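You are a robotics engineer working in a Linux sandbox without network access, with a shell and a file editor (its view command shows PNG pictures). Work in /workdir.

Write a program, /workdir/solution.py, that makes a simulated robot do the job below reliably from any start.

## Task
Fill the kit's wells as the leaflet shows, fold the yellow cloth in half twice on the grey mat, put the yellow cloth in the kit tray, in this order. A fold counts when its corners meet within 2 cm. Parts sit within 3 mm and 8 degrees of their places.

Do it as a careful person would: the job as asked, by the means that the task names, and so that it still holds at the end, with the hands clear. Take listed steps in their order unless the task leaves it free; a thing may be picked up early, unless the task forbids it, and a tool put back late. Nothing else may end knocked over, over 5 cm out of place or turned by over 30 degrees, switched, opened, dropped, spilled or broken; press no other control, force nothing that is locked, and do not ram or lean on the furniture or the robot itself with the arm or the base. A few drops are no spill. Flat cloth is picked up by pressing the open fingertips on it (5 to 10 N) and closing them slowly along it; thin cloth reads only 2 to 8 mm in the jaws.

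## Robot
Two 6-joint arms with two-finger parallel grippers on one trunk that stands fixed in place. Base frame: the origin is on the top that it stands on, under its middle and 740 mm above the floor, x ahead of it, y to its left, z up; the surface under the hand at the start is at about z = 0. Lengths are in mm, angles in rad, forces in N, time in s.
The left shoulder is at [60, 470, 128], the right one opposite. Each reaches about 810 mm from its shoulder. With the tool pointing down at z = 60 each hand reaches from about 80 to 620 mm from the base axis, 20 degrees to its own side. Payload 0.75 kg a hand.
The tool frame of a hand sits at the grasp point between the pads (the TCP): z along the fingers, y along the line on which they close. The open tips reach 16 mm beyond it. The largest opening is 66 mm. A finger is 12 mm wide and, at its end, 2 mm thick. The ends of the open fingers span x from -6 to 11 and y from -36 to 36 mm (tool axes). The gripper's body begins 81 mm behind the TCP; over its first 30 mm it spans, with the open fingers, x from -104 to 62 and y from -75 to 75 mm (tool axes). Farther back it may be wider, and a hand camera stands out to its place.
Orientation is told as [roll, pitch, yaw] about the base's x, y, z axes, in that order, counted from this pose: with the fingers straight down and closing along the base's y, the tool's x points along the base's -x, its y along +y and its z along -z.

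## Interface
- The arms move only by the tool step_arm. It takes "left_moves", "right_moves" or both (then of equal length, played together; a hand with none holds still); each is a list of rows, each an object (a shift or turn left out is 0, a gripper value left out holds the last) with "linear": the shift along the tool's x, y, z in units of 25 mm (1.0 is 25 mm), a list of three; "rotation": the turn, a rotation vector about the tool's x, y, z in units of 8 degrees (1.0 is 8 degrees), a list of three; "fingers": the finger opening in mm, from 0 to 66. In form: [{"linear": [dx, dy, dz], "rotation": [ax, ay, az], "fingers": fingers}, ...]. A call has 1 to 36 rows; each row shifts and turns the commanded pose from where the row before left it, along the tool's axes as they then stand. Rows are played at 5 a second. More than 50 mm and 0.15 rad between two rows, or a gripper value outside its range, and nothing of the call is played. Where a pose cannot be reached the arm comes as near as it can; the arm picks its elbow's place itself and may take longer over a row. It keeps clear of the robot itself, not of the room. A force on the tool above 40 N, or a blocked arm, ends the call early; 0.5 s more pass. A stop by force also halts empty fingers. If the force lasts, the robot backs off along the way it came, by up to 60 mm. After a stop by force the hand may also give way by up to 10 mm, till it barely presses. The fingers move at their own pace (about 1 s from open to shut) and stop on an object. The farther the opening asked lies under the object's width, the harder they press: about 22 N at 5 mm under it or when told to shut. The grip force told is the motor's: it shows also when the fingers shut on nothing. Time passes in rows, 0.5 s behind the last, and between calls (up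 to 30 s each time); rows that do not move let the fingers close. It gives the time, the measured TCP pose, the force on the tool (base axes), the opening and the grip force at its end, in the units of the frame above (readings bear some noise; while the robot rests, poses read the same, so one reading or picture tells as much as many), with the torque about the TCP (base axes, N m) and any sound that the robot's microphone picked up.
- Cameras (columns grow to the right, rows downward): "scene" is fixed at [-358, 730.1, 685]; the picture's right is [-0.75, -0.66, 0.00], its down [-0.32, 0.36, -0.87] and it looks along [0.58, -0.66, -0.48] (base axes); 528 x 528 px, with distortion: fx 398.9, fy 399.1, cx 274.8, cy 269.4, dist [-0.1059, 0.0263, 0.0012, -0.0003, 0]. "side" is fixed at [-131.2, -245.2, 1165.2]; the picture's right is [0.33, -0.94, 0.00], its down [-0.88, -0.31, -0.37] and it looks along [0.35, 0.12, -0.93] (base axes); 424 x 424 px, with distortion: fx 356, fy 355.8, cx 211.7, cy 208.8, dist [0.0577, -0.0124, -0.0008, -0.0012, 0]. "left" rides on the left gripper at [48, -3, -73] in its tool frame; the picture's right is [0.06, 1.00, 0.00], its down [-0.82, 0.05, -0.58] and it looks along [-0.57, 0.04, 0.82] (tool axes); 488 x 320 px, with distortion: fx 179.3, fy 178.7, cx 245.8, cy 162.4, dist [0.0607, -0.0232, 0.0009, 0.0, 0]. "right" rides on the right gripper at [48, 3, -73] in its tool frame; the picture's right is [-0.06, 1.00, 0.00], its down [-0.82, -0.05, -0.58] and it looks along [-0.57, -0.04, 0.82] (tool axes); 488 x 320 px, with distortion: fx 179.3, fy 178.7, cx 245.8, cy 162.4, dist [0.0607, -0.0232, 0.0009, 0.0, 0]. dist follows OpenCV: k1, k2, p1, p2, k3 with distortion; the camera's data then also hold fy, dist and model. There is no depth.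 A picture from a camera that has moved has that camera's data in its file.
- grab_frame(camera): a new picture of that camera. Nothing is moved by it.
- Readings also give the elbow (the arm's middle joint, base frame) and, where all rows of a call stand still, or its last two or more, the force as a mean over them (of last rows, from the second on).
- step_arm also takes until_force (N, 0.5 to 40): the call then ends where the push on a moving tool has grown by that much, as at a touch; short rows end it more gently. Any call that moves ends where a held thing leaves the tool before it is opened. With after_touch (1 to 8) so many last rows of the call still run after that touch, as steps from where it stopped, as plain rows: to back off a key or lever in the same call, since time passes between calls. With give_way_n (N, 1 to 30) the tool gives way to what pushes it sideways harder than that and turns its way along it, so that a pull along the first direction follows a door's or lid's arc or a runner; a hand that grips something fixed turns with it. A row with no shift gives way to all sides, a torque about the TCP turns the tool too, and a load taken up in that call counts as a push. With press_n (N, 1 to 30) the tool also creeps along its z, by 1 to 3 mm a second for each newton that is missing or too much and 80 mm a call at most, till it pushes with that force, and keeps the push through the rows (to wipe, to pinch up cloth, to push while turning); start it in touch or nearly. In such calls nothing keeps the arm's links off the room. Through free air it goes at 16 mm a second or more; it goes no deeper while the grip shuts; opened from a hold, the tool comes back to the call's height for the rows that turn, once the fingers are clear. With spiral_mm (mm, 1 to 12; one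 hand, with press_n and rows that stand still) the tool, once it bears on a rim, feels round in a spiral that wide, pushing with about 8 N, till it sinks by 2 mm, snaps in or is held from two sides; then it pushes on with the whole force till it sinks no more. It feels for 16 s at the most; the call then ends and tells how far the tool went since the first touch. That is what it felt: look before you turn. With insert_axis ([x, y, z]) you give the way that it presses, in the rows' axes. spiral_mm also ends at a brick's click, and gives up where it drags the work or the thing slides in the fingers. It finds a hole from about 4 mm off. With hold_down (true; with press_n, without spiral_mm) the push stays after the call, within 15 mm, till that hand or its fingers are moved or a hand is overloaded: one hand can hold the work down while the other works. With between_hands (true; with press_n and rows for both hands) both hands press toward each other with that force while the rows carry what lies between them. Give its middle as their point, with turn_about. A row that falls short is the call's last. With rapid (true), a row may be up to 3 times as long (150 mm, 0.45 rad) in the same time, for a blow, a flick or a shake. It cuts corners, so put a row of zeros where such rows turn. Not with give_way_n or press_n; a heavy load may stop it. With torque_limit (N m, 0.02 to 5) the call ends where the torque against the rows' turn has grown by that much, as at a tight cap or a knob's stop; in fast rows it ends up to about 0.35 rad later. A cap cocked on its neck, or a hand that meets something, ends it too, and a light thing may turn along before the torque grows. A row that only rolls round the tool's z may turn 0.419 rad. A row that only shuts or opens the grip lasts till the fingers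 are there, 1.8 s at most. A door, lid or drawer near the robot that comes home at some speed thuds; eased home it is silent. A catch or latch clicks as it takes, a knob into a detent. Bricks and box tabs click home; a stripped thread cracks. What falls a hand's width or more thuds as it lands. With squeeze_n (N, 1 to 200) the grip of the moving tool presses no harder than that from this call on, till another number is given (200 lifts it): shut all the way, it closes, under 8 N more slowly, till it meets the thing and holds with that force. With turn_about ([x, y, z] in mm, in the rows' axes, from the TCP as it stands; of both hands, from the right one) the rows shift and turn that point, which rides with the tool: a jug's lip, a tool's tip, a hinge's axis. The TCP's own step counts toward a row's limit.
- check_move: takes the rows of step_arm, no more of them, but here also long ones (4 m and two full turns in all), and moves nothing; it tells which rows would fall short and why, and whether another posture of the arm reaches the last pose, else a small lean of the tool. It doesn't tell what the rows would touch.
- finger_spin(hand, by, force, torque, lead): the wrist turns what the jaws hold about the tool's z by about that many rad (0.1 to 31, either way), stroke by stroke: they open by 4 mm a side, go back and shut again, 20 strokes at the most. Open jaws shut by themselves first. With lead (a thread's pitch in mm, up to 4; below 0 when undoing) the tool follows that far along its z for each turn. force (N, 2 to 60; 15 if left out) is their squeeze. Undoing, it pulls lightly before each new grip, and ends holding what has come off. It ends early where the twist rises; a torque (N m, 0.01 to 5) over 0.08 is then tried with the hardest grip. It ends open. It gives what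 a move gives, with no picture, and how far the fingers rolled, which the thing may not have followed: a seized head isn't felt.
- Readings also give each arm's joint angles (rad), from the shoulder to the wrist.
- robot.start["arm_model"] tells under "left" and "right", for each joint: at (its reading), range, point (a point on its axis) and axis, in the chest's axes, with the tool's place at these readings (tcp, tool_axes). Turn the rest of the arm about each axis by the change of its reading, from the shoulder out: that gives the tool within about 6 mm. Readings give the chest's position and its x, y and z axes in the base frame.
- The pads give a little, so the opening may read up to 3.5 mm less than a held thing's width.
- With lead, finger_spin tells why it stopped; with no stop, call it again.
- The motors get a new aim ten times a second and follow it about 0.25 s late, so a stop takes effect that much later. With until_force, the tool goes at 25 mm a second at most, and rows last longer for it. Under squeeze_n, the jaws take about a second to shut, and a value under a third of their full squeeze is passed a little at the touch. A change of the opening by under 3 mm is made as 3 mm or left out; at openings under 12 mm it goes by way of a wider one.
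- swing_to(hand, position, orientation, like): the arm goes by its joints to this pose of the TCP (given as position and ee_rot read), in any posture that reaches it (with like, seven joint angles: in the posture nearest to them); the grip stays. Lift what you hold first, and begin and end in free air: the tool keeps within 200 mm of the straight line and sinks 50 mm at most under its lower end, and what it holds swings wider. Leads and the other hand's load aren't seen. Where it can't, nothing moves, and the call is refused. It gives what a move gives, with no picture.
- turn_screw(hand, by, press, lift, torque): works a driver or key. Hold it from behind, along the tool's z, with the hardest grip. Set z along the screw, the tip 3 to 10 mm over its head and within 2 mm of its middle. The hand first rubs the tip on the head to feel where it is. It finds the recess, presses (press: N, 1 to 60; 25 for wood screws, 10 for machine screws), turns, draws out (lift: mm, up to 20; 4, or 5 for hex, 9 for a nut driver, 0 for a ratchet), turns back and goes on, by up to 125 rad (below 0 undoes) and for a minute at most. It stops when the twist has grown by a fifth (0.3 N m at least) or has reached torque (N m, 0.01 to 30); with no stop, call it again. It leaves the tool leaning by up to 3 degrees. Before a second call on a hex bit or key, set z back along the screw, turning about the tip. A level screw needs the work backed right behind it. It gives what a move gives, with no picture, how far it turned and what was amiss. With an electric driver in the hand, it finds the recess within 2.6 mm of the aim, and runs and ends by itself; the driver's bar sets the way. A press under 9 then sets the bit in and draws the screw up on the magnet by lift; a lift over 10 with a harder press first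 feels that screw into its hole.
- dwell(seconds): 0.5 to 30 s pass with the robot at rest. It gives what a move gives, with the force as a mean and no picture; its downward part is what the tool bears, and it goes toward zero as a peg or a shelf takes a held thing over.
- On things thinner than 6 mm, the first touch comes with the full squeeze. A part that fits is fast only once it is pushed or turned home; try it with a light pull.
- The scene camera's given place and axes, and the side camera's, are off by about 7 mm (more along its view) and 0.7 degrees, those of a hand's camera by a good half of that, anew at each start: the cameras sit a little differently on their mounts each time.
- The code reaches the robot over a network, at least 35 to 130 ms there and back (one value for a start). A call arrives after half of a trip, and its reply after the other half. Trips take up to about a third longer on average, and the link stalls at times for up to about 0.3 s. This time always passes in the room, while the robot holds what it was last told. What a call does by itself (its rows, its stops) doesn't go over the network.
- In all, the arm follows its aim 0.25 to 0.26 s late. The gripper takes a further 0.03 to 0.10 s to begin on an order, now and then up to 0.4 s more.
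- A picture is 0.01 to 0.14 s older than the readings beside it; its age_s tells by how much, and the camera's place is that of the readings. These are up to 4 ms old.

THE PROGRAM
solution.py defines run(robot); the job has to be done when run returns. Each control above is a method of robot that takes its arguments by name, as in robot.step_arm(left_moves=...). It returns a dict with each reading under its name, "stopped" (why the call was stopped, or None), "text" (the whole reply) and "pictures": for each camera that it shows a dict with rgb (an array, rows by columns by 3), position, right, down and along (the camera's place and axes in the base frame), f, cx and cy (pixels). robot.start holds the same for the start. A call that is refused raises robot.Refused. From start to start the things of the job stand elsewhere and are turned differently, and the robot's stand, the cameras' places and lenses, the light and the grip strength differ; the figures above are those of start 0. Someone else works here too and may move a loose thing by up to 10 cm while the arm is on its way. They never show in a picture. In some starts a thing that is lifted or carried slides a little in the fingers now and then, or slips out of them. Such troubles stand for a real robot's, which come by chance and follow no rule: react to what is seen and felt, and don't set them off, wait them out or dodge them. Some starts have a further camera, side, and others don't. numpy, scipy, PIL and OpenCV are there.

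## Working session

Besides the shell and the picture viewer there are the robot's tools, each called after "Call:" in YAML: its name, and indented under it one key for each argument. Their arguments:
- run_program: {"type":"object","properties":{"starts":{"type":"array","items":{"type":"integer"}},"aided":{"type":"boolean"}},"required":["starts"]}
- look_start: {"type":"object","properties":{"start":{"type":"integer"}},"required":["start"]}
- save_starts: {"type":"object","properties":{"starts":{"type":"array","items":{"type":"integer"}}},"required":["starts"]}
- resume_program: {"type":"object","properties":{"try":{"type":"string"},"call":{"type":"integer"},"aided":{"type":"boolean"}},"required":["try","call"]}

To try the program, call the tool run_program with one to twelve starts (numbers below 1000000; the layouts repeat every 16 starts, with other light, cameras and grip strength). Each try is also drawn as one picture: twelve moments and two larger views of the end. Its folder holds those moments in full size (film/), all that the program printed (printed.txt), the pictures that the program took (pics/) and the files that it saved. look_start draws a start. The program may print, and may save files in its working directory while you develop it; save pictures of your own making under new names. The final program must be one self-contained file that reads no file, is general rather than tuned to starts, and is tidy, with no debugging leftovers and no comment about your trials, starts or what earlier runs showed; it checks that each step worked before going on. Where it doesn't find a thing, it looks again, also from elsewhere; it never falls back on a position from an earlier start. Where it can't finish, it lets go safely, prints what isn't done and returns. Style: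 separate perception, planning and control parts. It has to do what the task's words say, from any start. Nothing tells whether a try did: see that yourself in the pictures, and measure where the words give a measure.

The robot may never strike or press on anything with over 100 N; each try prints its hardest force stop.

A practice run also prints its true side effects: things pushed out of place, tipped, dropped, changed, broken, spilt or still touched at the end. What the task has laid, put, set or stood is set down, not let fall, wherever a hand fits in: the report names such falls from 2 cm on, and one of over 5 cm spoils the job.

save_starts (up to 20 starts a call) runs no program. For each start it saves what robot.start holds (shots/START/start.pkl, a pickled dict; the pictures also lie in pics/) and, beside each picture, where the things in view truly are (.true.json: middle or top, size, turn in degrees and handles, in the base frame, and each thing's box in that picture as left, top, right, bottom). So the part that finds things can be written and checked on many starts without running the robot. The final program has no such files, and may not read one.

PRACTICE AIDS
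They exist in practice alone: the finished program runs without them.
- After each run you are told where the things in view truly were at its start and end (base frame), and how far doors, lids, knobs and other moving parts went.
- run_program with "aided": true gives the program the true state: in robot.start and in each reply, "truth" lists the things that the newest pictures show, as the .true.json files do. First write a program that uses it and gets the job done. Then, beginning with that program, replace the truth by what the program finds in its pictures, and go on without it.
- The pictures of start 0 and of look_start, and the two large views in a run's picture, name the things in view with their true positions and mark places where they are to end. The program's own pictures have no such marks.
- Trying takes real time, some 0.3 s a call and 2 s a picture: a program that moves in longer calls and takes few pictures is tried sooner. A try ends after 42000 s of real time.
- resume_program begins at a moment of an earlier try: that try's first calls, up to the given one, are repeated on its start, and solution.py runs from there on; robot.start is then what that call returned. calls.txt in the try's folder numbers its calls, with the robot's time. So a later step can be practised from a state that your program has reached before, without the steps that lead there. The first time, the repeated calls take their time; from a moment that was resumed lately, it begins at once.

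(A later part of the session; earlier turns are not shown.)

```bash
cd /workdir && cat solution.py dev/cl.py dev/harness.py dev/an.py dev/show.py dev/calls.py dev/logs.sh dev/build.py
```

```text
import sys; sys.path.insert(0,'/workdir/dev')
from cl import *
def body(r):
    d,scene=parts_first(r); c=Cloth(d,scene); sq=c.square; r.keep['square']=sq; r.say('square',sq.p,round(sq.yaw/DEG))
    u,v=sq.R[:,0],sq.R[:,1]; K,I=square_corners(sq)
    def cor(views,C,i):
        tip,b=oracle(views,C[i]); return tip,(unit((C.mean(0)-tip)*[1,1,0]) if b is None else b)
    def do(stops,inward,gap=30,tag='',speed=130):
        sw={n:c.plan(n,s,gap) for n,s in stops.items()}; r.say('plan',tag,{n:round(s.merit) for n,s in sw.items()})
        if min(s.merit for s in sw.values())<-500: return False
        for n in d.hands:
            if n not in sw or n=='left' and 'right' in sw: c.park(n)
        for n in sorted(sw)[::-1]:
            if not c.take(n,sw[n]):
                r.say('missed',n); d.grip(dict.fromkeys(sw,30)); return False
        ok=True
        if tag in('spread','hang'):
            ok=c.carry(sw,1,4); d.robot.dwell(seconds=1); d.look('scene'); r.say('hanging',np.round(r.off(r.corners())).astype(int).tolist()); ok=ok and c.carry(sw,4)
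        else: ok=c.carry(sw,speed=speed)
        if not ok: r.say('lost'); d.grip(dict.fromkeys(sw,30)); return False
        d.look('scene'); r.say('before release',np.round(r.off(r.corners())).astype(int).tolist())
        c.release(sw,inward); return True
    views,C=overview(r,c,'heap')
    mode=START%3
    if mode==0:
        tip,b=cor(views,C,3); e=np.array([330,400,4.]); back=unit((tip-e)*[1,1,0])
        do({'left':[pinch_stop(tip,b),Stop(tip+30*Z,b),Stop(e+26*Z,back),Stop(e,back)]},{'left':back},tag='drag'); views,C=overview(r,c,'drag')
    tip,b=cor(views,C,3)
    if mode<2:
        do({'left':[pinch_stop(tip,b),Stop(tip+150*Z,b),Stop(np.array([220,280,420.]),turning(b,Y,.5)),Stop(np.array([210,360,410.]),Y),Stop(np.array([240,150,210.]),Y),Stop(np.array([280,-50,4.]),Y)]},{'left':Y},tag='hang')
    else:
        do({'left':[pinch_stop(tip,b),Stop(tip+30*Z,b),Stop(np.array([300,330,30.]),b),Stop(np.array([330,200,110.]),turning(b,Y,.5)),Stop(np.array([310,50,60.]),Y),Stop(np.array([300,-50,4.]),Y)]},{'left':Y},tag='roll')
    views,C=overview(r,c,'first')
    pair=(3,0 if C[0][2]<=C[2][2] else 2)
    for n in range(3):
        cs=dict(zip(('right','left'),(cor(views,C,i) for i in pair))); line=unit((cs['left'][0]-cs['right'][0])*[1,1,0]); stops={}
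        for name,k,far in (('right',-1,2),('left',1,3)):
            tip,b=cs[name]; s=np.sign(np.cross(b,line)[2]); w=k*129*v
            stops[name]=[pinch_stop(tip,b),Stop(tip+20*b+90*Z,b),Stop(sq.p+w+300*Z-40*u,s*u),Stop(sq.p+w-150*u+300*Z,s*u),Stop(sq.p+w-130*u+275*Z,s*u),Stop(sq.p+w+145*Z,s*u),Stop(K[far]+25*I[far]+4*Z,-s*I[far])]
        do(stops,{'right':I[2],'left':I[3]},tag='spread'); views,C=overview(r,c,'spread',sq.p)
        L=sq.inverse()(C); far=np.argsort(-L[:,0])[:2]; pair=tuple(far[np.argsort(L[far,1])])
        if r.truth['yellow cloth']['lies_open']>0.9: break
        if (pair[0]-pair[1])%2==0: pair=(pair[0],(pair[0]+1)%4)
    near=[[j for j in ((i+1)%4,(i-1)%4) if j not in pair][0] for i in pair]; stops={}; inw={}
    for name,i,j in zip(('right','left'),pair,near):
        b=unit((C.mean(0)-C[i])*[1,1,0]); e=unit((C.mean(0)-C[j])*[1,1,0]); inw[name]=e
        stops[name]=[pinch_stop(C[i],b)]+fold_stops(at_height(C[i]+25*b,5),b,at_height(C[j]+25*e,6),e,(80,120)[START%2])
    do(stops,inw,tag='fold1',speed=100); views,C=overview(r,c,'fold1')
    r.say('FOLD1',[sq.R.T@(C[i]-C[j]) for i,j in zip(pair,near)])
    R,Lf=(C[pair[0]]+C[near[0]])/2,(C[pair[1]]+C[near[1]])/2; a=unit((R-Lf)*[1,1,0]); n=np.cross(Z,a)
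    s,e=at_height(Lf+70*n,5),at_height(R+70*n,8)
    do({'left':[pinch_stop(s,a,36,8)]+fold_stops(s+28*a,a,e-28*a,-a,(80,120)[START%2])},{'left':-a},36,tag='fold2',speed=100); views,C=overview(r,c,'fold2')
    r.say('FOLD2',(C-C.mean(0))@sq.R)
    s=at_height(C.mean(0)+70*n,0); T=scene.tray; ty=T.R[:,1]
    do({'right':[pinch_stop(s,-a,44,10),Stop(s-30*a+60*Z,-a),Stop(s-40*a+190*Z,-a),Stop(T([-32,85,170]),ty),Stop(T([-32,70,125]),ty),Stop(T([-32,-50,14]),ty)]},{'right':ty},44,tag='tray',speed=100)
    c.park('right'); w=c.workers['right']; w.travel(gaze(w.hand.arm,T([20,-30,280]),T([-32,0,0]),60*DEG)); d.look('right'); d.look('side'); C=r.off(r.corners())
    r.say('TRAY',T.inverse()(C),r.truth['yellow cloth']['top_z'])
run=harnessed(body)
"""cloth experiment helpers"""
import os,re
from harness import *
from prog import *
START=int(re.search(r'start(\d+)',os.getcwd()).group(1)) if 'start' in os.getcwd() else 0
def setup(r):
    d=Driver(r); scene,views,miss=survey(d)
    tc=r.truth['kit tray']['centre']; r.off=scene.tray*placed(tc[0],tc[1],0).inverse()
    for part in PARTS: scene.parts[part]=Pose(r.off(at_height(r.truth[part.name]['centre'],0)))
    r.keep['arms']=d.arms; r.keep['scene']=scene; r.keep['off']=r.off; r.say('miss',miss)
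    return d,scene,views
def local_corner(view,guess,R=60):
    ax=np.arange(-R,R+1.); G=grid(ax,ax,[0])+at_height(guess,max(guess[2],1))
    val,seen=view.lookup(view.colour('yellow'),view.project(G)); m=((val>0)&seen).reshape(len(ax),-1)
    P=G[m.ravel()]
    near=P[norm((P-guess)[:,:2])<35]
    if len(near)<20: return None
    b=unit((near.mean(0)-guess)*[1,1,0]); 
    c=near[norm((near-guess)[:,:2])<12]
    tip=c[(c@b).argmin()] if len(c) else guess
    near=P[norm((P-tip)[:,:2])<35]; b=unit((near.mean(0)-tip)*[1,1,0])
    return tip,b,len(near)/(np.pi*35*35)*360
def pinch_pose(arm,scene,centre,closing,gap,roll=0,prefer=None):
    poses=[];cost=[]
    for s in (1,-1):
        yaw=bearing(s*closing)-np.pi/2
        for pitch in (0,-12,12,-24,24,-36,36,-45,45):
            p=tool_pose(at_height(centre,2+5*abs(np.sin(pitch*DEG))+abs(np.sin(roll))*gap/2),yaw,pitch*DEG,s*roll)*Pose(-TIP); poses.append(p)
            cost.append(abs(pitch)/6+(0 if prefer is None else 3*abs(wrap(yaw-prefer))))
    m,q=merits(arm,scene,poses,gap,[]); m=m-cost-0.5*abs(q[:,5])
    return poses[m.argmax()].shifted(-2*Z) if m.max()>-500 else None
def parts_first(r):
    d=Driver(r); scene,views,miss=survey(d)
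    tc=r.truth['kit tray']['centre']; r.off=scene.tray*placed(tc[0],tc[1],0).inverse()
    r.keep['arms']=d.arms; r.keep['scene']=scene; r.keep['off']=r.off; r.keep['looks']=[]
    for part in PARTS: scene.parts[part]=search_part(views,part,scene) or Pose(r.off(at_height(r.truth[part.name]['centre'],0)))
    d.move({'left':PARKS['left']})
    k=Kit(d,scene)
    for part in PARTS: k.fill(part)
    k.travel(PARKS['right'],66)
    return d,scene
def overview(r,c,tag,spot=None):
    d=c.driver; spot=at_height(r.truth['yellow cloth']['centre'],0) if spot is None else spot; n0=len(r.calls); views=[]
    for name,shots in (('right',[((10,-170,330),40),((90,-190,300),130)]),('left',[((-60,60,370),-110),((70,20,370),-20)])):
        c.park('left' if name=='right' else 'right'); w=c.workers[name]
        for off,yaw in shots:
            for back in range(0,400,20):
                eye=spot+off+back*unit((w.hand.arm.shoulder-spot)*[1,1,0]); p=gaze(w.hand.arm,eye,spot,yaw*DEG)
                if w.hand.arm.margin(w.hand.arm.joints(p))>0.1: break
            w.travel(p,66); views.append(d.look(name))
    for cam in d.fixed_cameras: d.look(cam)
    r.keep['looks'].append((tag,n0,len(r.calls))); C=r.off(r.corners()); t=r.truth['yellow cloth']
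    r.say('LOOK',tag,np.round(C).astype(int).tolist(),t['lies_open'],t['top_z'])
    return views,C
def oracle(views,c):
    got=[]
    for v in views:
        if v.lookup(v.hidden,v.project(c+25*heading(np.arange(8.))))[1].all():
            lc=local_corner(v,c)
            if lc: got.append(lc[1])
    return c,unit(np.sum(got,0)) if got else None
import sys,pickle,time,traceback,shutil
sys.path.insert(0,'/workdir/dev')
import numpy as np
import prog as P
np.set_printoptions(precision=1,suppress=True,linewidth=200)
class Proxy:
    """records every call; keeps the truth; say() writes to log.txt"""
    def __init__(s,robot):
        s._r=robot; s.start=robot.start; s.Refused=robot.Refused; s.calls=[]; s.truth={}; s.t0=time.time(); s.time=0; s.f=open('log.txt','w'); s.keep={}; s.n=0
        s._note('start',{},robot.start); shutil.copy('/workdir/dev/prog.py','prog_used.py')
    def _note(s,name,kw,r):
        for t in r.get('truth',[]) or []:
            if 'centre' in t and not(t['name']=='leaflet' and t['centre'][1]>500): s.truth[t['name']]=t
        s.time=r.get('time',s.time); s.last=r
        s.calls.append(dict(name=name,kw=kw,reply=dict(r),truth=dict(s.truth),time=s.time))
    def __getattr__(s,name):
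        if name.startswith('_'): raise AttributeError(name)
        def call(**kw):
            r=getattr(s._r,name)(**kw); s.n+=1; s._note(name,kw,r)
            if r.get('stopped') and 'until_force' not in kw: s.say('STOP',r['stopped'][:150])
            return r
        return call
    def say(s,*a): print(f'[{s.n} {s.time:.0f}s]',*a,file=s.f,flush=True)
    def corners(s): return np.array(s.truth['yellow cloth']['own_corners'])
    def save(s): pickle.dump(dict(calls=s.calls,keep=s.keep),open('log.pkl','wb')); s.say('real',round(time.time()-s.t0))
def harnessed(body):
    def run(robot):
        r=Proxy(robot); P.LOG=r.say; P.ROBOT=r
        try: body(r)
        except BaseException: r.say(traceback.format_exc()); print(traceback.format_exc().splitlines()[-1][:80])
        finally: r.save()
    return run
import sys,pickle,glob
sys.path.insert(0,'/workdir/dev')
import numpy as np, cv2
from prog import *
import prog as P
np.set_printoptions(precision=1,suppress=True,linewidth=200)
def load(run): 
    return pickle.load(open(glob.glob(f'/workdir/runs/{run}*/log.pkl')[0] if 'start' not in run else f'/workdir/runs/{run}/log.pkl','rb'))
def sheet(ims,cols,path='/tmp/s.png',scale=1,labels=None):
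    ims=[np.clip(i,0,255).astype(np.uint8) for i in ims]
    ims=[np.dstack([i]*3) if i.ndim==2 else i for i in ims]
    if scale!=1: ims=[cv2.resize(i,None,fx=scale,fy=scale,interpolation=cv2.INTER_CUBIC if scale>1 else cv2.INTER_AREA) for i in ims]
    h=max(i.shape[0] for i in ims); w=max(i.shape[1] for i in ims); rows=-(-len(ims)//cols)
    S=np.zeros((rows*h,cols*w,3),np.uint8)
    for k,i in enumerate(ims):
        i=i.copy()
        if labels: cv2.putText(i,str(labels[k]),(3,14),0,0.45,(255,0,255),1)
        S[k//cols*h:k//cols*h+i.shape[0],k%cols*w:k%cols*w+i.shape[1]]=i
    cv2.imwrite(path,S[...,::-1])
def dots(im,px,col=(255,0,0),s=1,r=1):
    for p in np.reshape(px,(-1,2)):
        if abs(p).max()<5000: cv2.circle(im,tuple(int(round(v*16)) for v in ((p+.5)*s-.5)),int(r*16),col,-1,cv2.LINE_AA,4)
def big(v,s): return cv2.resize(np.clip(v.rgb,0,255).astype(np.uint8),None,fx=s,fy=s,interpolation=cv2.INTER_CUBIC)
def grabs(L,cam=None):
    return [(i,c) for i,c in enumerate(L['calls']) if c['name']=='grab_frame' and (cam is None or c['kw']['camera']==cam)]
def rebuild(L,upto=None):
    """driver + hand views from a log"""
    class R: start=L['calls'][0]['reply']
    d=Driver(R()); views=[]; mounts={'left':[],'right':[]}
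    for i,c in enumerate(L['calls'][:upto]):
        if c['name']=='grab_frame':
            cam=c['kw']['camera']; v=View(c['reply']['pictures'][cam]); v.index=i; v.truth=c['truth']
            if cam in d.hands:
                h=d.hands[cam]; v.hand=cam; v.gap=h.gap; mounts[cam].append(h.read.inverse()*v.read_pose); views.append(v)
        elif 'left_position' in c['reply']: d.take(c['reply'])
    for n,a in d.arms.items():
        if mounts[n]: a.mount=Pose(np.mean([m.p for m in mounts[n]],0),Rotation.from_matrix([m.R for m in mounts[n]]).mean().as_matrix())
    for v in views: a=d.arms[v.hand]; v.joints=a.read_joints(v.read_pose*a.mount.inverse())
    return d,views
def calibrated(run):
    """log, scene, all hand views with calibrated poses"""
    L=load(run); d,views=rebuild(L); arms=L['keep']['arms']
    for v in views:
        a=arms[v.hand]; v.joints=a.read_joints(v.read_pose*a.mount.inverse()); v.pose=a.true_pose(v.joints)*a.true_mount(); v.hide_fingers(a.true_mount())
    return L,L['keep']['scene'],views
import sys; sys.path.insert(0,'/workdir/dev')
from an import *
XS=np.arange(520,-60,-1.5); YS=np.arange(460,-140,-1.5)
def ortho(views,z=1):
    G=grid(XS,YS,[z]); acc=np.zeros((len(G),3)); W=np.zeros(len(G))
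    for v in views:
        px=v.project(G); c,seen=v.lookup(v.rgb,px); d=G-v.pose.p
        w=seen*(abs(d[:,2])/norm(d)**2*400)**12; acc+=c*w[:,None]; W+=w
    return (acc/np.maximum(W,1e-30)[:,None]).reshape(len(XS),len(YS),3).astype(np.uint8).copy()
def opx(p): p=np.atleast_2d(p); return np.c_[(YS[0]-p[:,1])/1.5,(XS[0]-p[:,0])/1.5]
def mark(im,C):
    for k,p in enumerate(opx(C)):
        cv2.circle(im,tuple(p.astype(int)),6,(255,0,0),1); cv2.putText(im,f'{k}:{C[k][2]:.0f}',tuple(p.astype(int)+7),0,0.4,(200,0,0),1)
def looks(run):
    L,sc,vs=calibrated(run); off=L['keep']['off']
    for tag,a,b in L['keep'].get('looks',[]):
        yield tag,[v for v in vs if a<=v.index<b],off(np.array(L['calls'][b-1]['truth']['yellow cloth']['own_corners'])),sc
if __name__=='__main__':
    ims=[];lab=[]
    for run in sys.argv[3:]:
        for tag,vs,C,sc in looks(run):
            if tag in sys.argv[1].split(','):
                im=ortho(vs[-1:]+vs[-2:-1]+vs[:-2]); mark(im,C); ims.append(im); lab.append(run[9:]+' '+tag)
    sheet(ims,int(sys.argv[2]),labels=lab)
import sys; sys.path.insert(0,'/workdir/dev')
from an import *
L=load(sys.argv[1]); hand=sys.argv[2]; a,b=map(float,sys.argv[3:5]); arm=L['keep']['arms'][hand]
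for i,c in enumerate(L['calls']):
    r=c['reply']
    if a<=c['time']<=b and hand+'_position' in r and (hand+'_moves' in c['kw'] or c['name']!='step_arm'):
        e=r[hand+'_ee_rot']; p=arm.true_pose(arm.read_joints(tool_pose(r[hand+'_position'],e[2],e[1],e[0])))
        rows=c['kw'].get(hand+'_moves',[]); s=np.sum([x.get('linear',[0,0,0]) for x in rows],0)*25
        print(i,round(c['time'],1),c['name'][:4],len(rows),s,[k for k in c['kw'] if 'moves' not in k][:1],'tip',p(TIP),'f',np.array(r[hand+'_wrist_force']),r[hand+'_finger_gap'],(r.get('stopped') or '')[15:70])
#!/bin/bash
# usage: logs.sh RUN [tail]
for d in /workdir/runs/$1_start*; do echo "== ${d##*/}"; grep -v '^ \|Traceback\|^$' $d/log.txt | cut -c1-${3:-170} | tail -n ${2:-100}; done
import glob
open('/workdir/dev/prog.py','w').write(''.join(open(f).read() for f in sorted(glob.glob('/workdir/src/*.py')))+'\n\ndef LOG(*a): pass\n')
```

```bash
cd /workdir && cat src/50_paths.py src/80_job.py src/82_kit.py src/20_parts.py
```

```text
# ======================================================================================
# Planning: paths
# ======================================================================================

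def between(arm, start, end):
    """A function that gives the poses on the straight way from start (0) to end (1), and the turn on it.

    The tool spins about its own axis the way round that the wrist allows.
    """
    swing = np.cross(start.R[:, 2], end.R[:, 2])
    swing = unit(swing) * np.arctan2(norm(swing), start.R[:, 2] @ end.R[:, 2])
    spin = rotation_vector((rotation(swing) @ start.R).T @ end.R)[2]
    first, last = arm.joints(start), arm.joints(end)
    allowed = (last[5] - first[5]) - (last[0] - first[0])
    spin += 2 * np.pi * np.round((allowed - spin) / (2 * np.pi))

    def pose(share):
        return Pose(start.p + share * (end.p - start.p), rotation(share * swing) @ start.R @ rotation(share * spin * Z))
    return pose, np.hypot(norm(swing), spin)


def nearest_on_path(poses, point):
    """The pose on the lines through these poses that lies nearest to a point."""
    options = []
    for start, end in zip(poses, poses[1:]):
        line = end.p - start.p
        share = np.clip((point - start.p) @ line / max(line @ line, 1e-9), 0, 1)
        options.append(Pose(start.p + share * line, start.R @ rotation(share * rotation_vector(start.R.T @ end.R))))
    return min(options, key=lambda pose: norm(pose.p - point))


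def joint_paths(arms, routes, speed):
    """Joint angles for each row of routes that are passed together, leg by leg, easing in and out."""
    count = max(len(route) for route in routes.values())
    routes = {name: route + route[-1:] * (count - len(route)) for name, route in routes.items()}
    legs, rows = [], []
    for index in range(count - 1):
        ways = {name: between(arms[name], *route[index:index + 2]) for name, route in routes.items()}
        length = max(norm(route[index + 1].p - route[index].p) for route in routes.values())
        legs.append({name: way[0] for name, way in ways.items()})
        rows.append(max(length / min(speed / 5, 42), max(way[1] for way in ways.values()) / 0.12, 1e-6))
    ends = np.r_[0, np.cumsum(rows)]
    pace = np.ones(int(np.ceil(ends[-1])) + (ends[-1] > 1))
    pace[[0, -1]] = 0.5
    paths = {name: [] for name in routes}
    for time in np.cumsum(pace) / pace.sum() * ends[-1]:
        index = min(np.searchsorted(ends, time) - 1, count - 2)
        for name, path in paths.items():
            path.append(arms[name].joints(legs[index][name]((time - ends[index]) / rows[index])))
    return paths


# ======================================================================================
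# Planning: keeping clear of things
# ======================================================================================

# The robot's own mast and arm feet: x, y, radius and height.
ROBOT_FOOTPRINTS = [(0, 0, 51, 42), (0, 0, 45, 120), (-18, 0, 38, 600), (60, 470, 108, 200), (60, -470, 108, 200)]


def needed_lift(scene, points, margin, without=()):
    """How far each set of points has to rise to keep a margin from all on the table; below 0, how far it may sink."""
    flat = points.reshape(-1, 3)
    top = np.full(len(flat), -margin)
    if scene.tray not in without:
        on_tray = (abs(scene.tray.inverse()(flat)[:, :2]) < TRAY_RIM[:2] + margin).all(1)
        top[on_tray] = TRAY_RIM[2]
    x, y, _ = abs(scene.leaflet.inverse()(flat)).T - (margin + 4)
    top = np.maximum(top, np.where((y < LEAFLET_HALF[1]) & (x < LEAFLET_HALF[0]), LEAFLET_HEIGHT * (1 - np.maximum(x, 0) / LEAFLET_HALF[0]), -margin))
    discs = list(ROBOT_FOOTPRINTS)
    for part, pose in scene.parts.items():
        if part not in without:
            lean = norm(pose.R[:2, 2])
            for z in np.linspace(part.height, 0, 9):
                radius = max(part.radius_at(z - 8 * (z > 8)), 5)
                discs.append((*pose(z * Z)[:2], radius, pose(z * Z)[2] + lean * radius))
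    for x, y, radius, height in discs:
        near = (flat[:, 0] - x) ** 2 + (flat[:, 1] - y) ** 2 < (radius + margin) ** 2
        top[near] = np.maximum(top[near], height)
    return (top + margin - flat[:, 2]).reshape(points.shape[:-1]).max(-1)


def room_for(scene, points, without=(), margins=(2, 4, 6, 9, 12, 16)):
    """The largest of the margins that each set of points keeps from all on the table, or 0."""
    return np.max([margin * (needed_lift(scene, points, margin, without) <= 0) for margin in margins], 0)


def route_over(arm, scene, start, end, body, margin, without=(), via=None):
    """Poses from above start to above end, as low as the points of body, in the tool frame, can pass."""
    way, turn = between(arm, start, end)
    shares = np.linspace(0, 1, 3 + int(max(norm(end.p - start.p), 100 * turn) / 15))
    bend = np.zeros(3) if via is None else via
    poses = [way(share).shifted(np.sin(np.pi * share) * bend) for share in shares]
    lifts = np.maximum(needed_lift(scene, np.array([pose(body) for pose in poses]), margin, without), 0)
    heights = np.array([pose.p[2] for pose in poses]) + lifts
    apart = np.maximum(abs(np.arange(len(poses))[:, None] - np.arange(len(poses))) - 2, 0)
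    heights = (heights - 18 * apart).max(1)
    return [Pose(at_height(pose.p, z), pose.R) for pose, z in zip(poses, heights)]


def lowest_route(arm, scene, start, end, body, margin, without=()):
    """Of the straight route and some bent ones within reach, the one that stays lowest."""
    aside = unit(np.cross(end.p - start.p, Z))
    routes = [route_over(arm, scene, start, end, body, margin, without, bend * aside) for bend in (0, 25, -25, 50, -50, 85, -85)]

    def cost(route):
        points = np.array([pose.p for pose in route])
        beyond_reach = min(arm.margin(arm.joints(pose)) for pose in route) < 0
        return 1e3 * beyond_reach + points[:, 2].max() + points[:, 2].mean() + 0.1 * norm(np.diff(points, axis=0)).sum()
    return min(routes, key=cost)


# ======================================================================================
# Planning: grasps
# ======================================================================================

YAWS = np.arange(-180, 180, 15) * DEG


def open_gap(part):
    return min(2 * part.radius_at(part.grip_height) + 20, FULL_GAP)


def release_gap(part):
    return max(2 * part.radius_at(part.grip_height), 2 * part.radii[-1]) + 9


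def merits(arm, scene, poses, gap, without):
    """How good each tool pose is, by its room and by the arm's ease there and above it; very low if impossible."""
    room = room_for(scene, np.array([pose(hand_points(gap)) for pose in poses]), without)
    joints = np.array([arm.joints(pose) for pose in poses])
    ease = np.array([min(arm.margin(q), arm.margin(arm.joints(pose.shifted(70 * Z)))) for q, pose in zip(joints, poses)])
    return room + 12 * np.minimum(ease, 0.35) - 1e3 * ((room == 0) | (ease < 0.03)), joints


def plan_transfer(arm, scene, part):
    """The best tool pose to grasp a standing part with, and the part's pose in its well that goes with it."""
    standing, best = scene.parts[part], (-500, None, None)
    for pitch in np.array([0, -12, 12, -25, -38, -50]) * DEG:
        grasps = [tool_pose(standing(part.grip_height * Z), yaw, pitch) * Pose(-PAD) for yaw in YAWS]
        seats = [scene.tray * part.well * placed(0, 0, yaw) for yaw in YAWS]
        hold = tool_pose(part.grip_height * Z, 0, pitch) * Pose(-PAD)
        picking, from_joints = merits(arm, scene, grasps, open_gap(part), [part])
        placing, to_joints = merits(arm, scene, [seat * hold for seat in seats], release_gap(part), [part, scene.tray])
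        merit = picking[:, None] + placing - 2 * abs(from_joints[:, 5:] - to_joints[:, 5]) - 10 * abs(pitch) - 0.5 * abs(to_joints[:, 5])
        pick, place = np.unravel_index(merit.argmax(), merit.shape)
        if merit[pick, place] > best[0]:
            best = merit[pick, place], grasps[pick], seats[place]
    if best[1] is None:
        raise Unfinished(f"the hand can't get at the {part.name}")
    return best[1:]


# Spots from which views take in all the table that the right hand works on.
SEARCH_SPOTS = np.array([(380, -380, 0), (320, -60, 0), (150, -220, 0), (260, 120, 0), (330, -540, 0), (520, -330, 0)], float)


def lookouts(arm, spot):
    """Two tool poses from which the hand's camera sees a spot of the table from different sides."""
    outward, chosen = bearing(spot - arm.shoulder), []
    for turn in (-35 * DEG, 35 * DEG):
        options = [tool_pose(at_height(spot - back * heading(outward + turn * share), 215), outward + turn * share, pitch * DEG)
                   for back, pitch, share in ((30, 5, 1), (90, -10, 1), (160, -25, 0.6), (260, -35, 0.3))]
        chosen += [pose for pose in options if arm.margin(arm.joints(pose)) > 0.08 and norm((pose.p - arm.shoulder)[:2]) > 200][:1]
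    return chosen


# ======================================================================================
# The job
# ======================================================================================

# Poses from which the hands look the table over, high above all on it: x, y, z, yaw and pitch in degrees.
SURVEY = [{"left": (270, 300, 300, -30, 10), "right": (230, -270, 300, 0, 15)},
          {"left": (340, 330, 240, 10, 20), "right": (330, -400, 250, -10, 20)},
          {"left": (290, 260, 190, -50, -10), "right": (330, -330, 200, 55, 10)},
          {"left": (240, 230, 260, -90, 5), "right": (230, -290, 165, 90, 5)},
          {"left": (250, 240, 170, -150, 10), "right": (250, -170, 165, 115, 15)},
          {"left": (290, 200, 190, -115, -15), "right": (270, -100, 230, 60, 10)},
          {"left": (280, 70, 170, -95, -10), "right": (230, -230, 165, 30, 15)},
          {"left": (170, 70, 200, -60, -5), "right": (190, -300, 190, -15, -15)}]


def survey(driver):
    """Looks the table over with both hands and calibrates them; gives the scene and the views."""
    for name in driver.hands:
        driver.synchronise(name)
    driver.move({name: Pose(at_height(hand.pose.p - 30 * X, max(hand.pose.p[2], 280)), hand.pose.R) for name, hand in driver.hands.items()},
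                gaps=dict.fromkeys(driver.hands, FULL_GAP))
    views, mounts = [], {name: [] for name in driver.hands}
    for stop in SURVEY:
        driver.move({name: tool_pose(spot[:3], spot[3] * DEG, spot[4] * DEG) for name, spot in stop.items()}, rest=1)
        for name in stop:
            views.append(driver.look(name))
            mounts[name].append(driver.hands[name].read.inverse() * views[-1].read_pose)
    for name, arm in driver.arms.items():
        arm.mount = Pose(np.mean([m.p for m in mounts[name]], 0), Rotation.from_matrix([m.R for m in mounts[name]]).mean().as_matrix())
    for view in views:
        arm = driver.arms[view.hand]
        view.joints = arm.read_joints(view.read_pose * arm.mount.inverse())
    scene, miss = calibrate(driver.arms, views)
    return scene, views, miss


# ======================================================================================
# The job: filling the wells
# ======================================================================================

class Kit(Worker):
    """Puts the parts into their wells with the right hand."""

    def __init__(self, driver, scene):
        super().__init__(driver, scene, "right")

    def fill(self, part):
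        for _ in range(6):
            grasp, seat = plan_transfer(self.hand.arm, self.scene, part)
            hold = self.pick(part, grasp)
            if hold and self.insert(part, hold, self.scene.tray.inverse() * seat):
                return
            self.find_again(part)
        raise Unfinished(f"the {part.name} is not in its well")

    def find_again(self, part):
        """Looks for a part near where it was, then all over the table."""
        self.load = np.zeros((0, 3))
        last = self.scene.parts.pop(part).p
        self.move(Pose(at_height(self.hand.goal.p, max(self.hand.goal.p[2], 140)), self.hand.goal.R), speed=120)
        views = []
        for spots in ([last], SEARCH_SPOTS[:2], SEARCH_SPOTS[2:]):
            views += self.look_round(spots, FULL_GAP)
            pose = search_part(views, part, self.scene)
            LOG("again", part.name, pose and pose.p)
            if pose:
                self.scene.parts[part] = pose
                return
        raise Unfinished(f"the {part.name} can't be found")

    def aim_at(self, part, grasp):
        """Looks at the part, and gives the grasp moved to where it stands; None if it is gone."""
        pose = fit_resting_part([self.driver.look("right")], part, self.scene.parts[part])
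        if pose is None:
            return None
        shift, self.scene.parts[part] = pose.p - self.scene.parts[part].p, pose
        LOG("aim", part.name, shift)
        return grasp.shifted(shift)

    def pick(self, part, grasp):
        """Grasps a standing part; gives its pose in the tool frame, or None."""
        self.travel(grasp.shifted((part.height - part.grip_height + 20) * Z), open_gap(part))
        grasp = self.aim_at(part, grasp)
        if grasp is None:
            return None
        self.driver.settle({"right": grasp.shifted((self.hand.goal.p[2] - grasp.p[2]) * Z)}, tolerance=2.5)
        if self.move(grasp, speed=70):
            return None
        grasp = self.aim_at(part, grasp)
        if grasp is None:
            return None
        self.driver.settle({"right": grasp}, tolerance=1.1)
        hold = self.hand.pose.inverse() * placed(*self.scene.parts[part].p[:2], grasp.facing)
        self.driver.grip({"right": 0})
        LOG("gripped", self.hand.gap, hold(part.grip_height * Z))
        if abs(self.hand.gap + 3 - 2 * part.radius_at(part.grip_height)) > 9:
            self.driver.grip({"right": open_gap(part)})
            return None
        return hold.shifted(-hold(part.grip_height * Z)[1] * Y)

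    def insert(self, part, hold, seat):
        """Carries the held part to its seat, given in the tray's frame, and lets go there; tells if it is in."""
        driver, scene, hand = self.driver, self.scene, self.hand
        above = seat.shifted((FOAM_TOP + 13 - TRAY_FLOOR) * Z)
        lookout = above.shifted(-66 * X * (part.mark == "black"))
        self.load = hold(part.rings(np.linspace(0, part.height, 6)))
        route = lowest_route(hand.arm, scene, hand.goal.shifted(8 * Z), scene.tray * above * hold.inverse(),
                             np.r_[hand_points(hand.gap), self.load], 10, [part])
        self.move(route[0], speed=60) or self.move(route[1:] + [scene.tray * lookout * hold.inverse()], speed=130)
        for attempt in range(8):
            scene.parts[part] = hand.pose * hold
            hold = hand.gap > 1.5 and self.line_up(part, hold, above)
            if not hold:
                return False
            self.lower(scene.tray * seat * hold.inverse())
            foot = (scene.tray * seat).inverse()((hand.pose * hold).p)
            LOG("down", foot, hand.force, hand.gap)
            if foot[2] < 6:
                break
            self.move([scene.tray * pose * hold.inverse() for pose in (above, lookout)], speed=40)
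        else:
            raise Unfinished("jam")
        driver.grip({"right": release_gap(part)})
        self.load = np.zeros((0, 3))
        scene.parts[part] = scene.tray * seat
        self.move(hand.goal.shifted((part.height - part.grip_height + 22) * Z), speed=100)
        return True

    def line_up(self, part, hold, above):
        """Measures the held part and the tray, and sets the part's foot over its well; gives how it is held."""
        view = self.driver.look("right")
        seen = fit_held_part(view, part, self.hand.pose, hold)
        if seen is None:
            return None
        LOG("held", seen.p - hold.p, rotation_vector(seen.R @ hold.R.T) / DEG, self.hand.gap)
        hold = seen
        for other, pose in {**self.scene.parts, part: self.hand.pose * hold}.items():
            view.hide(pose(other.rings(other.heights)))
        tray = fit_tray(view, self.scene.tray)
        if tray is None:
            raise Unfinished("no tray")
        LOG("tray", tray.p - self.scene.tray.p)
        self.scene.tray = tray
        goal = tray * above * hold.inverse()
        if norm(goal.p - self.hand.pose.p) > 4:
            self.move(goal, speed=70)
        self.driver.settle({"right": goal}, hold.p, 1.2, 2)
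        LOG("lined", self.hand.pose(hold.p) - goal(hold.p))
        return hold

    def lower(self, seated):
        """Lowers the held part into its well, in steps that are each aimed anew till it is at the rim."""
        rim = FOAM_TOP - TRAY_FLOOR
        for height in (rim + 8, rim + 4):
            self.hand.accept()
            self.move(seated.shifted(height * Z), speed=20)
            LOG("step", self.hand.pose(TIP) - seated(TIP))
        self.hand.accept()
        self.move([seated.shifted((rim + 1) * Z), seated.shifted(-6 * Z)], speed=22, until_force=5)


@dataclass(eq=False)
class Part:
    """A round part of the kit and its well.

    The profile runs from the foot up: height, radius, and the colour of the band below that height.
    The mark is the colour by which the part is found.
    """
    name: str
    well_y: float
    well_radius: float
    grip_height: float
    mark: str
    profile: list

    def __post_init__(self):
        self.heights, self.radii = np.array([ring[:2] for ring in self.profile], float).T
        self.height, self.radius = self.heights[-1], self.radii.max()
        self.well = Pose([WELLS_X, self.well_y, TRAY_FLOOR])

    def radius_at(self, z):
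        return np.interp(z, self.heights, self.radii, left=0, right=0)

    def colour_at(self, z):
        return self.profile[np.clip(np.searchsorted(self.heights, z), 1, len(self.profile) - 1)][2]

    def rings(self, heights, spokes=12, beyond=0.0):
        """Points round the part at these heights, on its surface or so far beyond it."""
        z, angle = grid(heights, np.arange(spokes) * 2 * np.pi / spokes).T
        return (self.radius_at(z)[:, None] + beyond) * heading(angle) + z[:, None] * Z

    def is_clear(self, points, eye, reaches, room):
        """Whether the line from each point toward the eye stays that much outside the part at these reaches."""
        line = points[:, None] + unit(eye - points)[:, None] * reaches[:, None]
        inside = (line[..., 2] > 0) & (line[..., 2] < self.height)
        return ~(inside & (norm(line[..., :2]) < self.radius_at(line[..., 2]) + room)).any(1)


# In the order of the leaflet's steps.
PARTS = [
    Part("swab tube", -57.6, 13.73, 62, "purple",
         [(0, 12.1, "pale"), (1, 13.1, "pale"), (71.7, 13.1, "pale"), (83.5, 13.1, "purple")]),
    Part("air blower", -9.6, 19.85, 38, "black",
         [(0, 16.1, "black"), (3.5, 17, "black"), (7.5, 17.9, "black"), (12.3, 18.7, "black"), (18, 19.1, "black"),
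          (23.6, 19.2, "black"), (29.3, 18.8, "black"), (35, 18, "black"), (40.7, 16.6, "black"), (45.4, 15, "black"),
          (50.2, 12.7, "black"), (54, 10.1, "black"), (57.8, 6.1, "black"), (65.5, 6.1, "steel"), (69.5, 3, "steel"),
          (97.3, 1.5, "steel")]),
    Part("dust brush", -99.4, 11.16, 41, "red",
         [(0, 9, "red"), (1, 10, "red"), (37.6, 10, "red"), (50.4, 9.5, "steel"), (69, 11.7, "black")]),
    Part("spray bottle", 98.6, 17.28, 52, "green",
         [(0, 15.6, "pale"), (1, 16.6, "pale"), (65.3, 16.6, "pale"), (76.7, 10.5, "pale"), (99.5, 10.5, "green")]),
    Part("putty jar", 45.4, 22.95, 37, "orange",
         [(0, 21, "rust"), (1, 22, "rust"), (8.6, 22, "rust"), (30, 22, "pale"), (44.7, 22, "orange")]),
]
```

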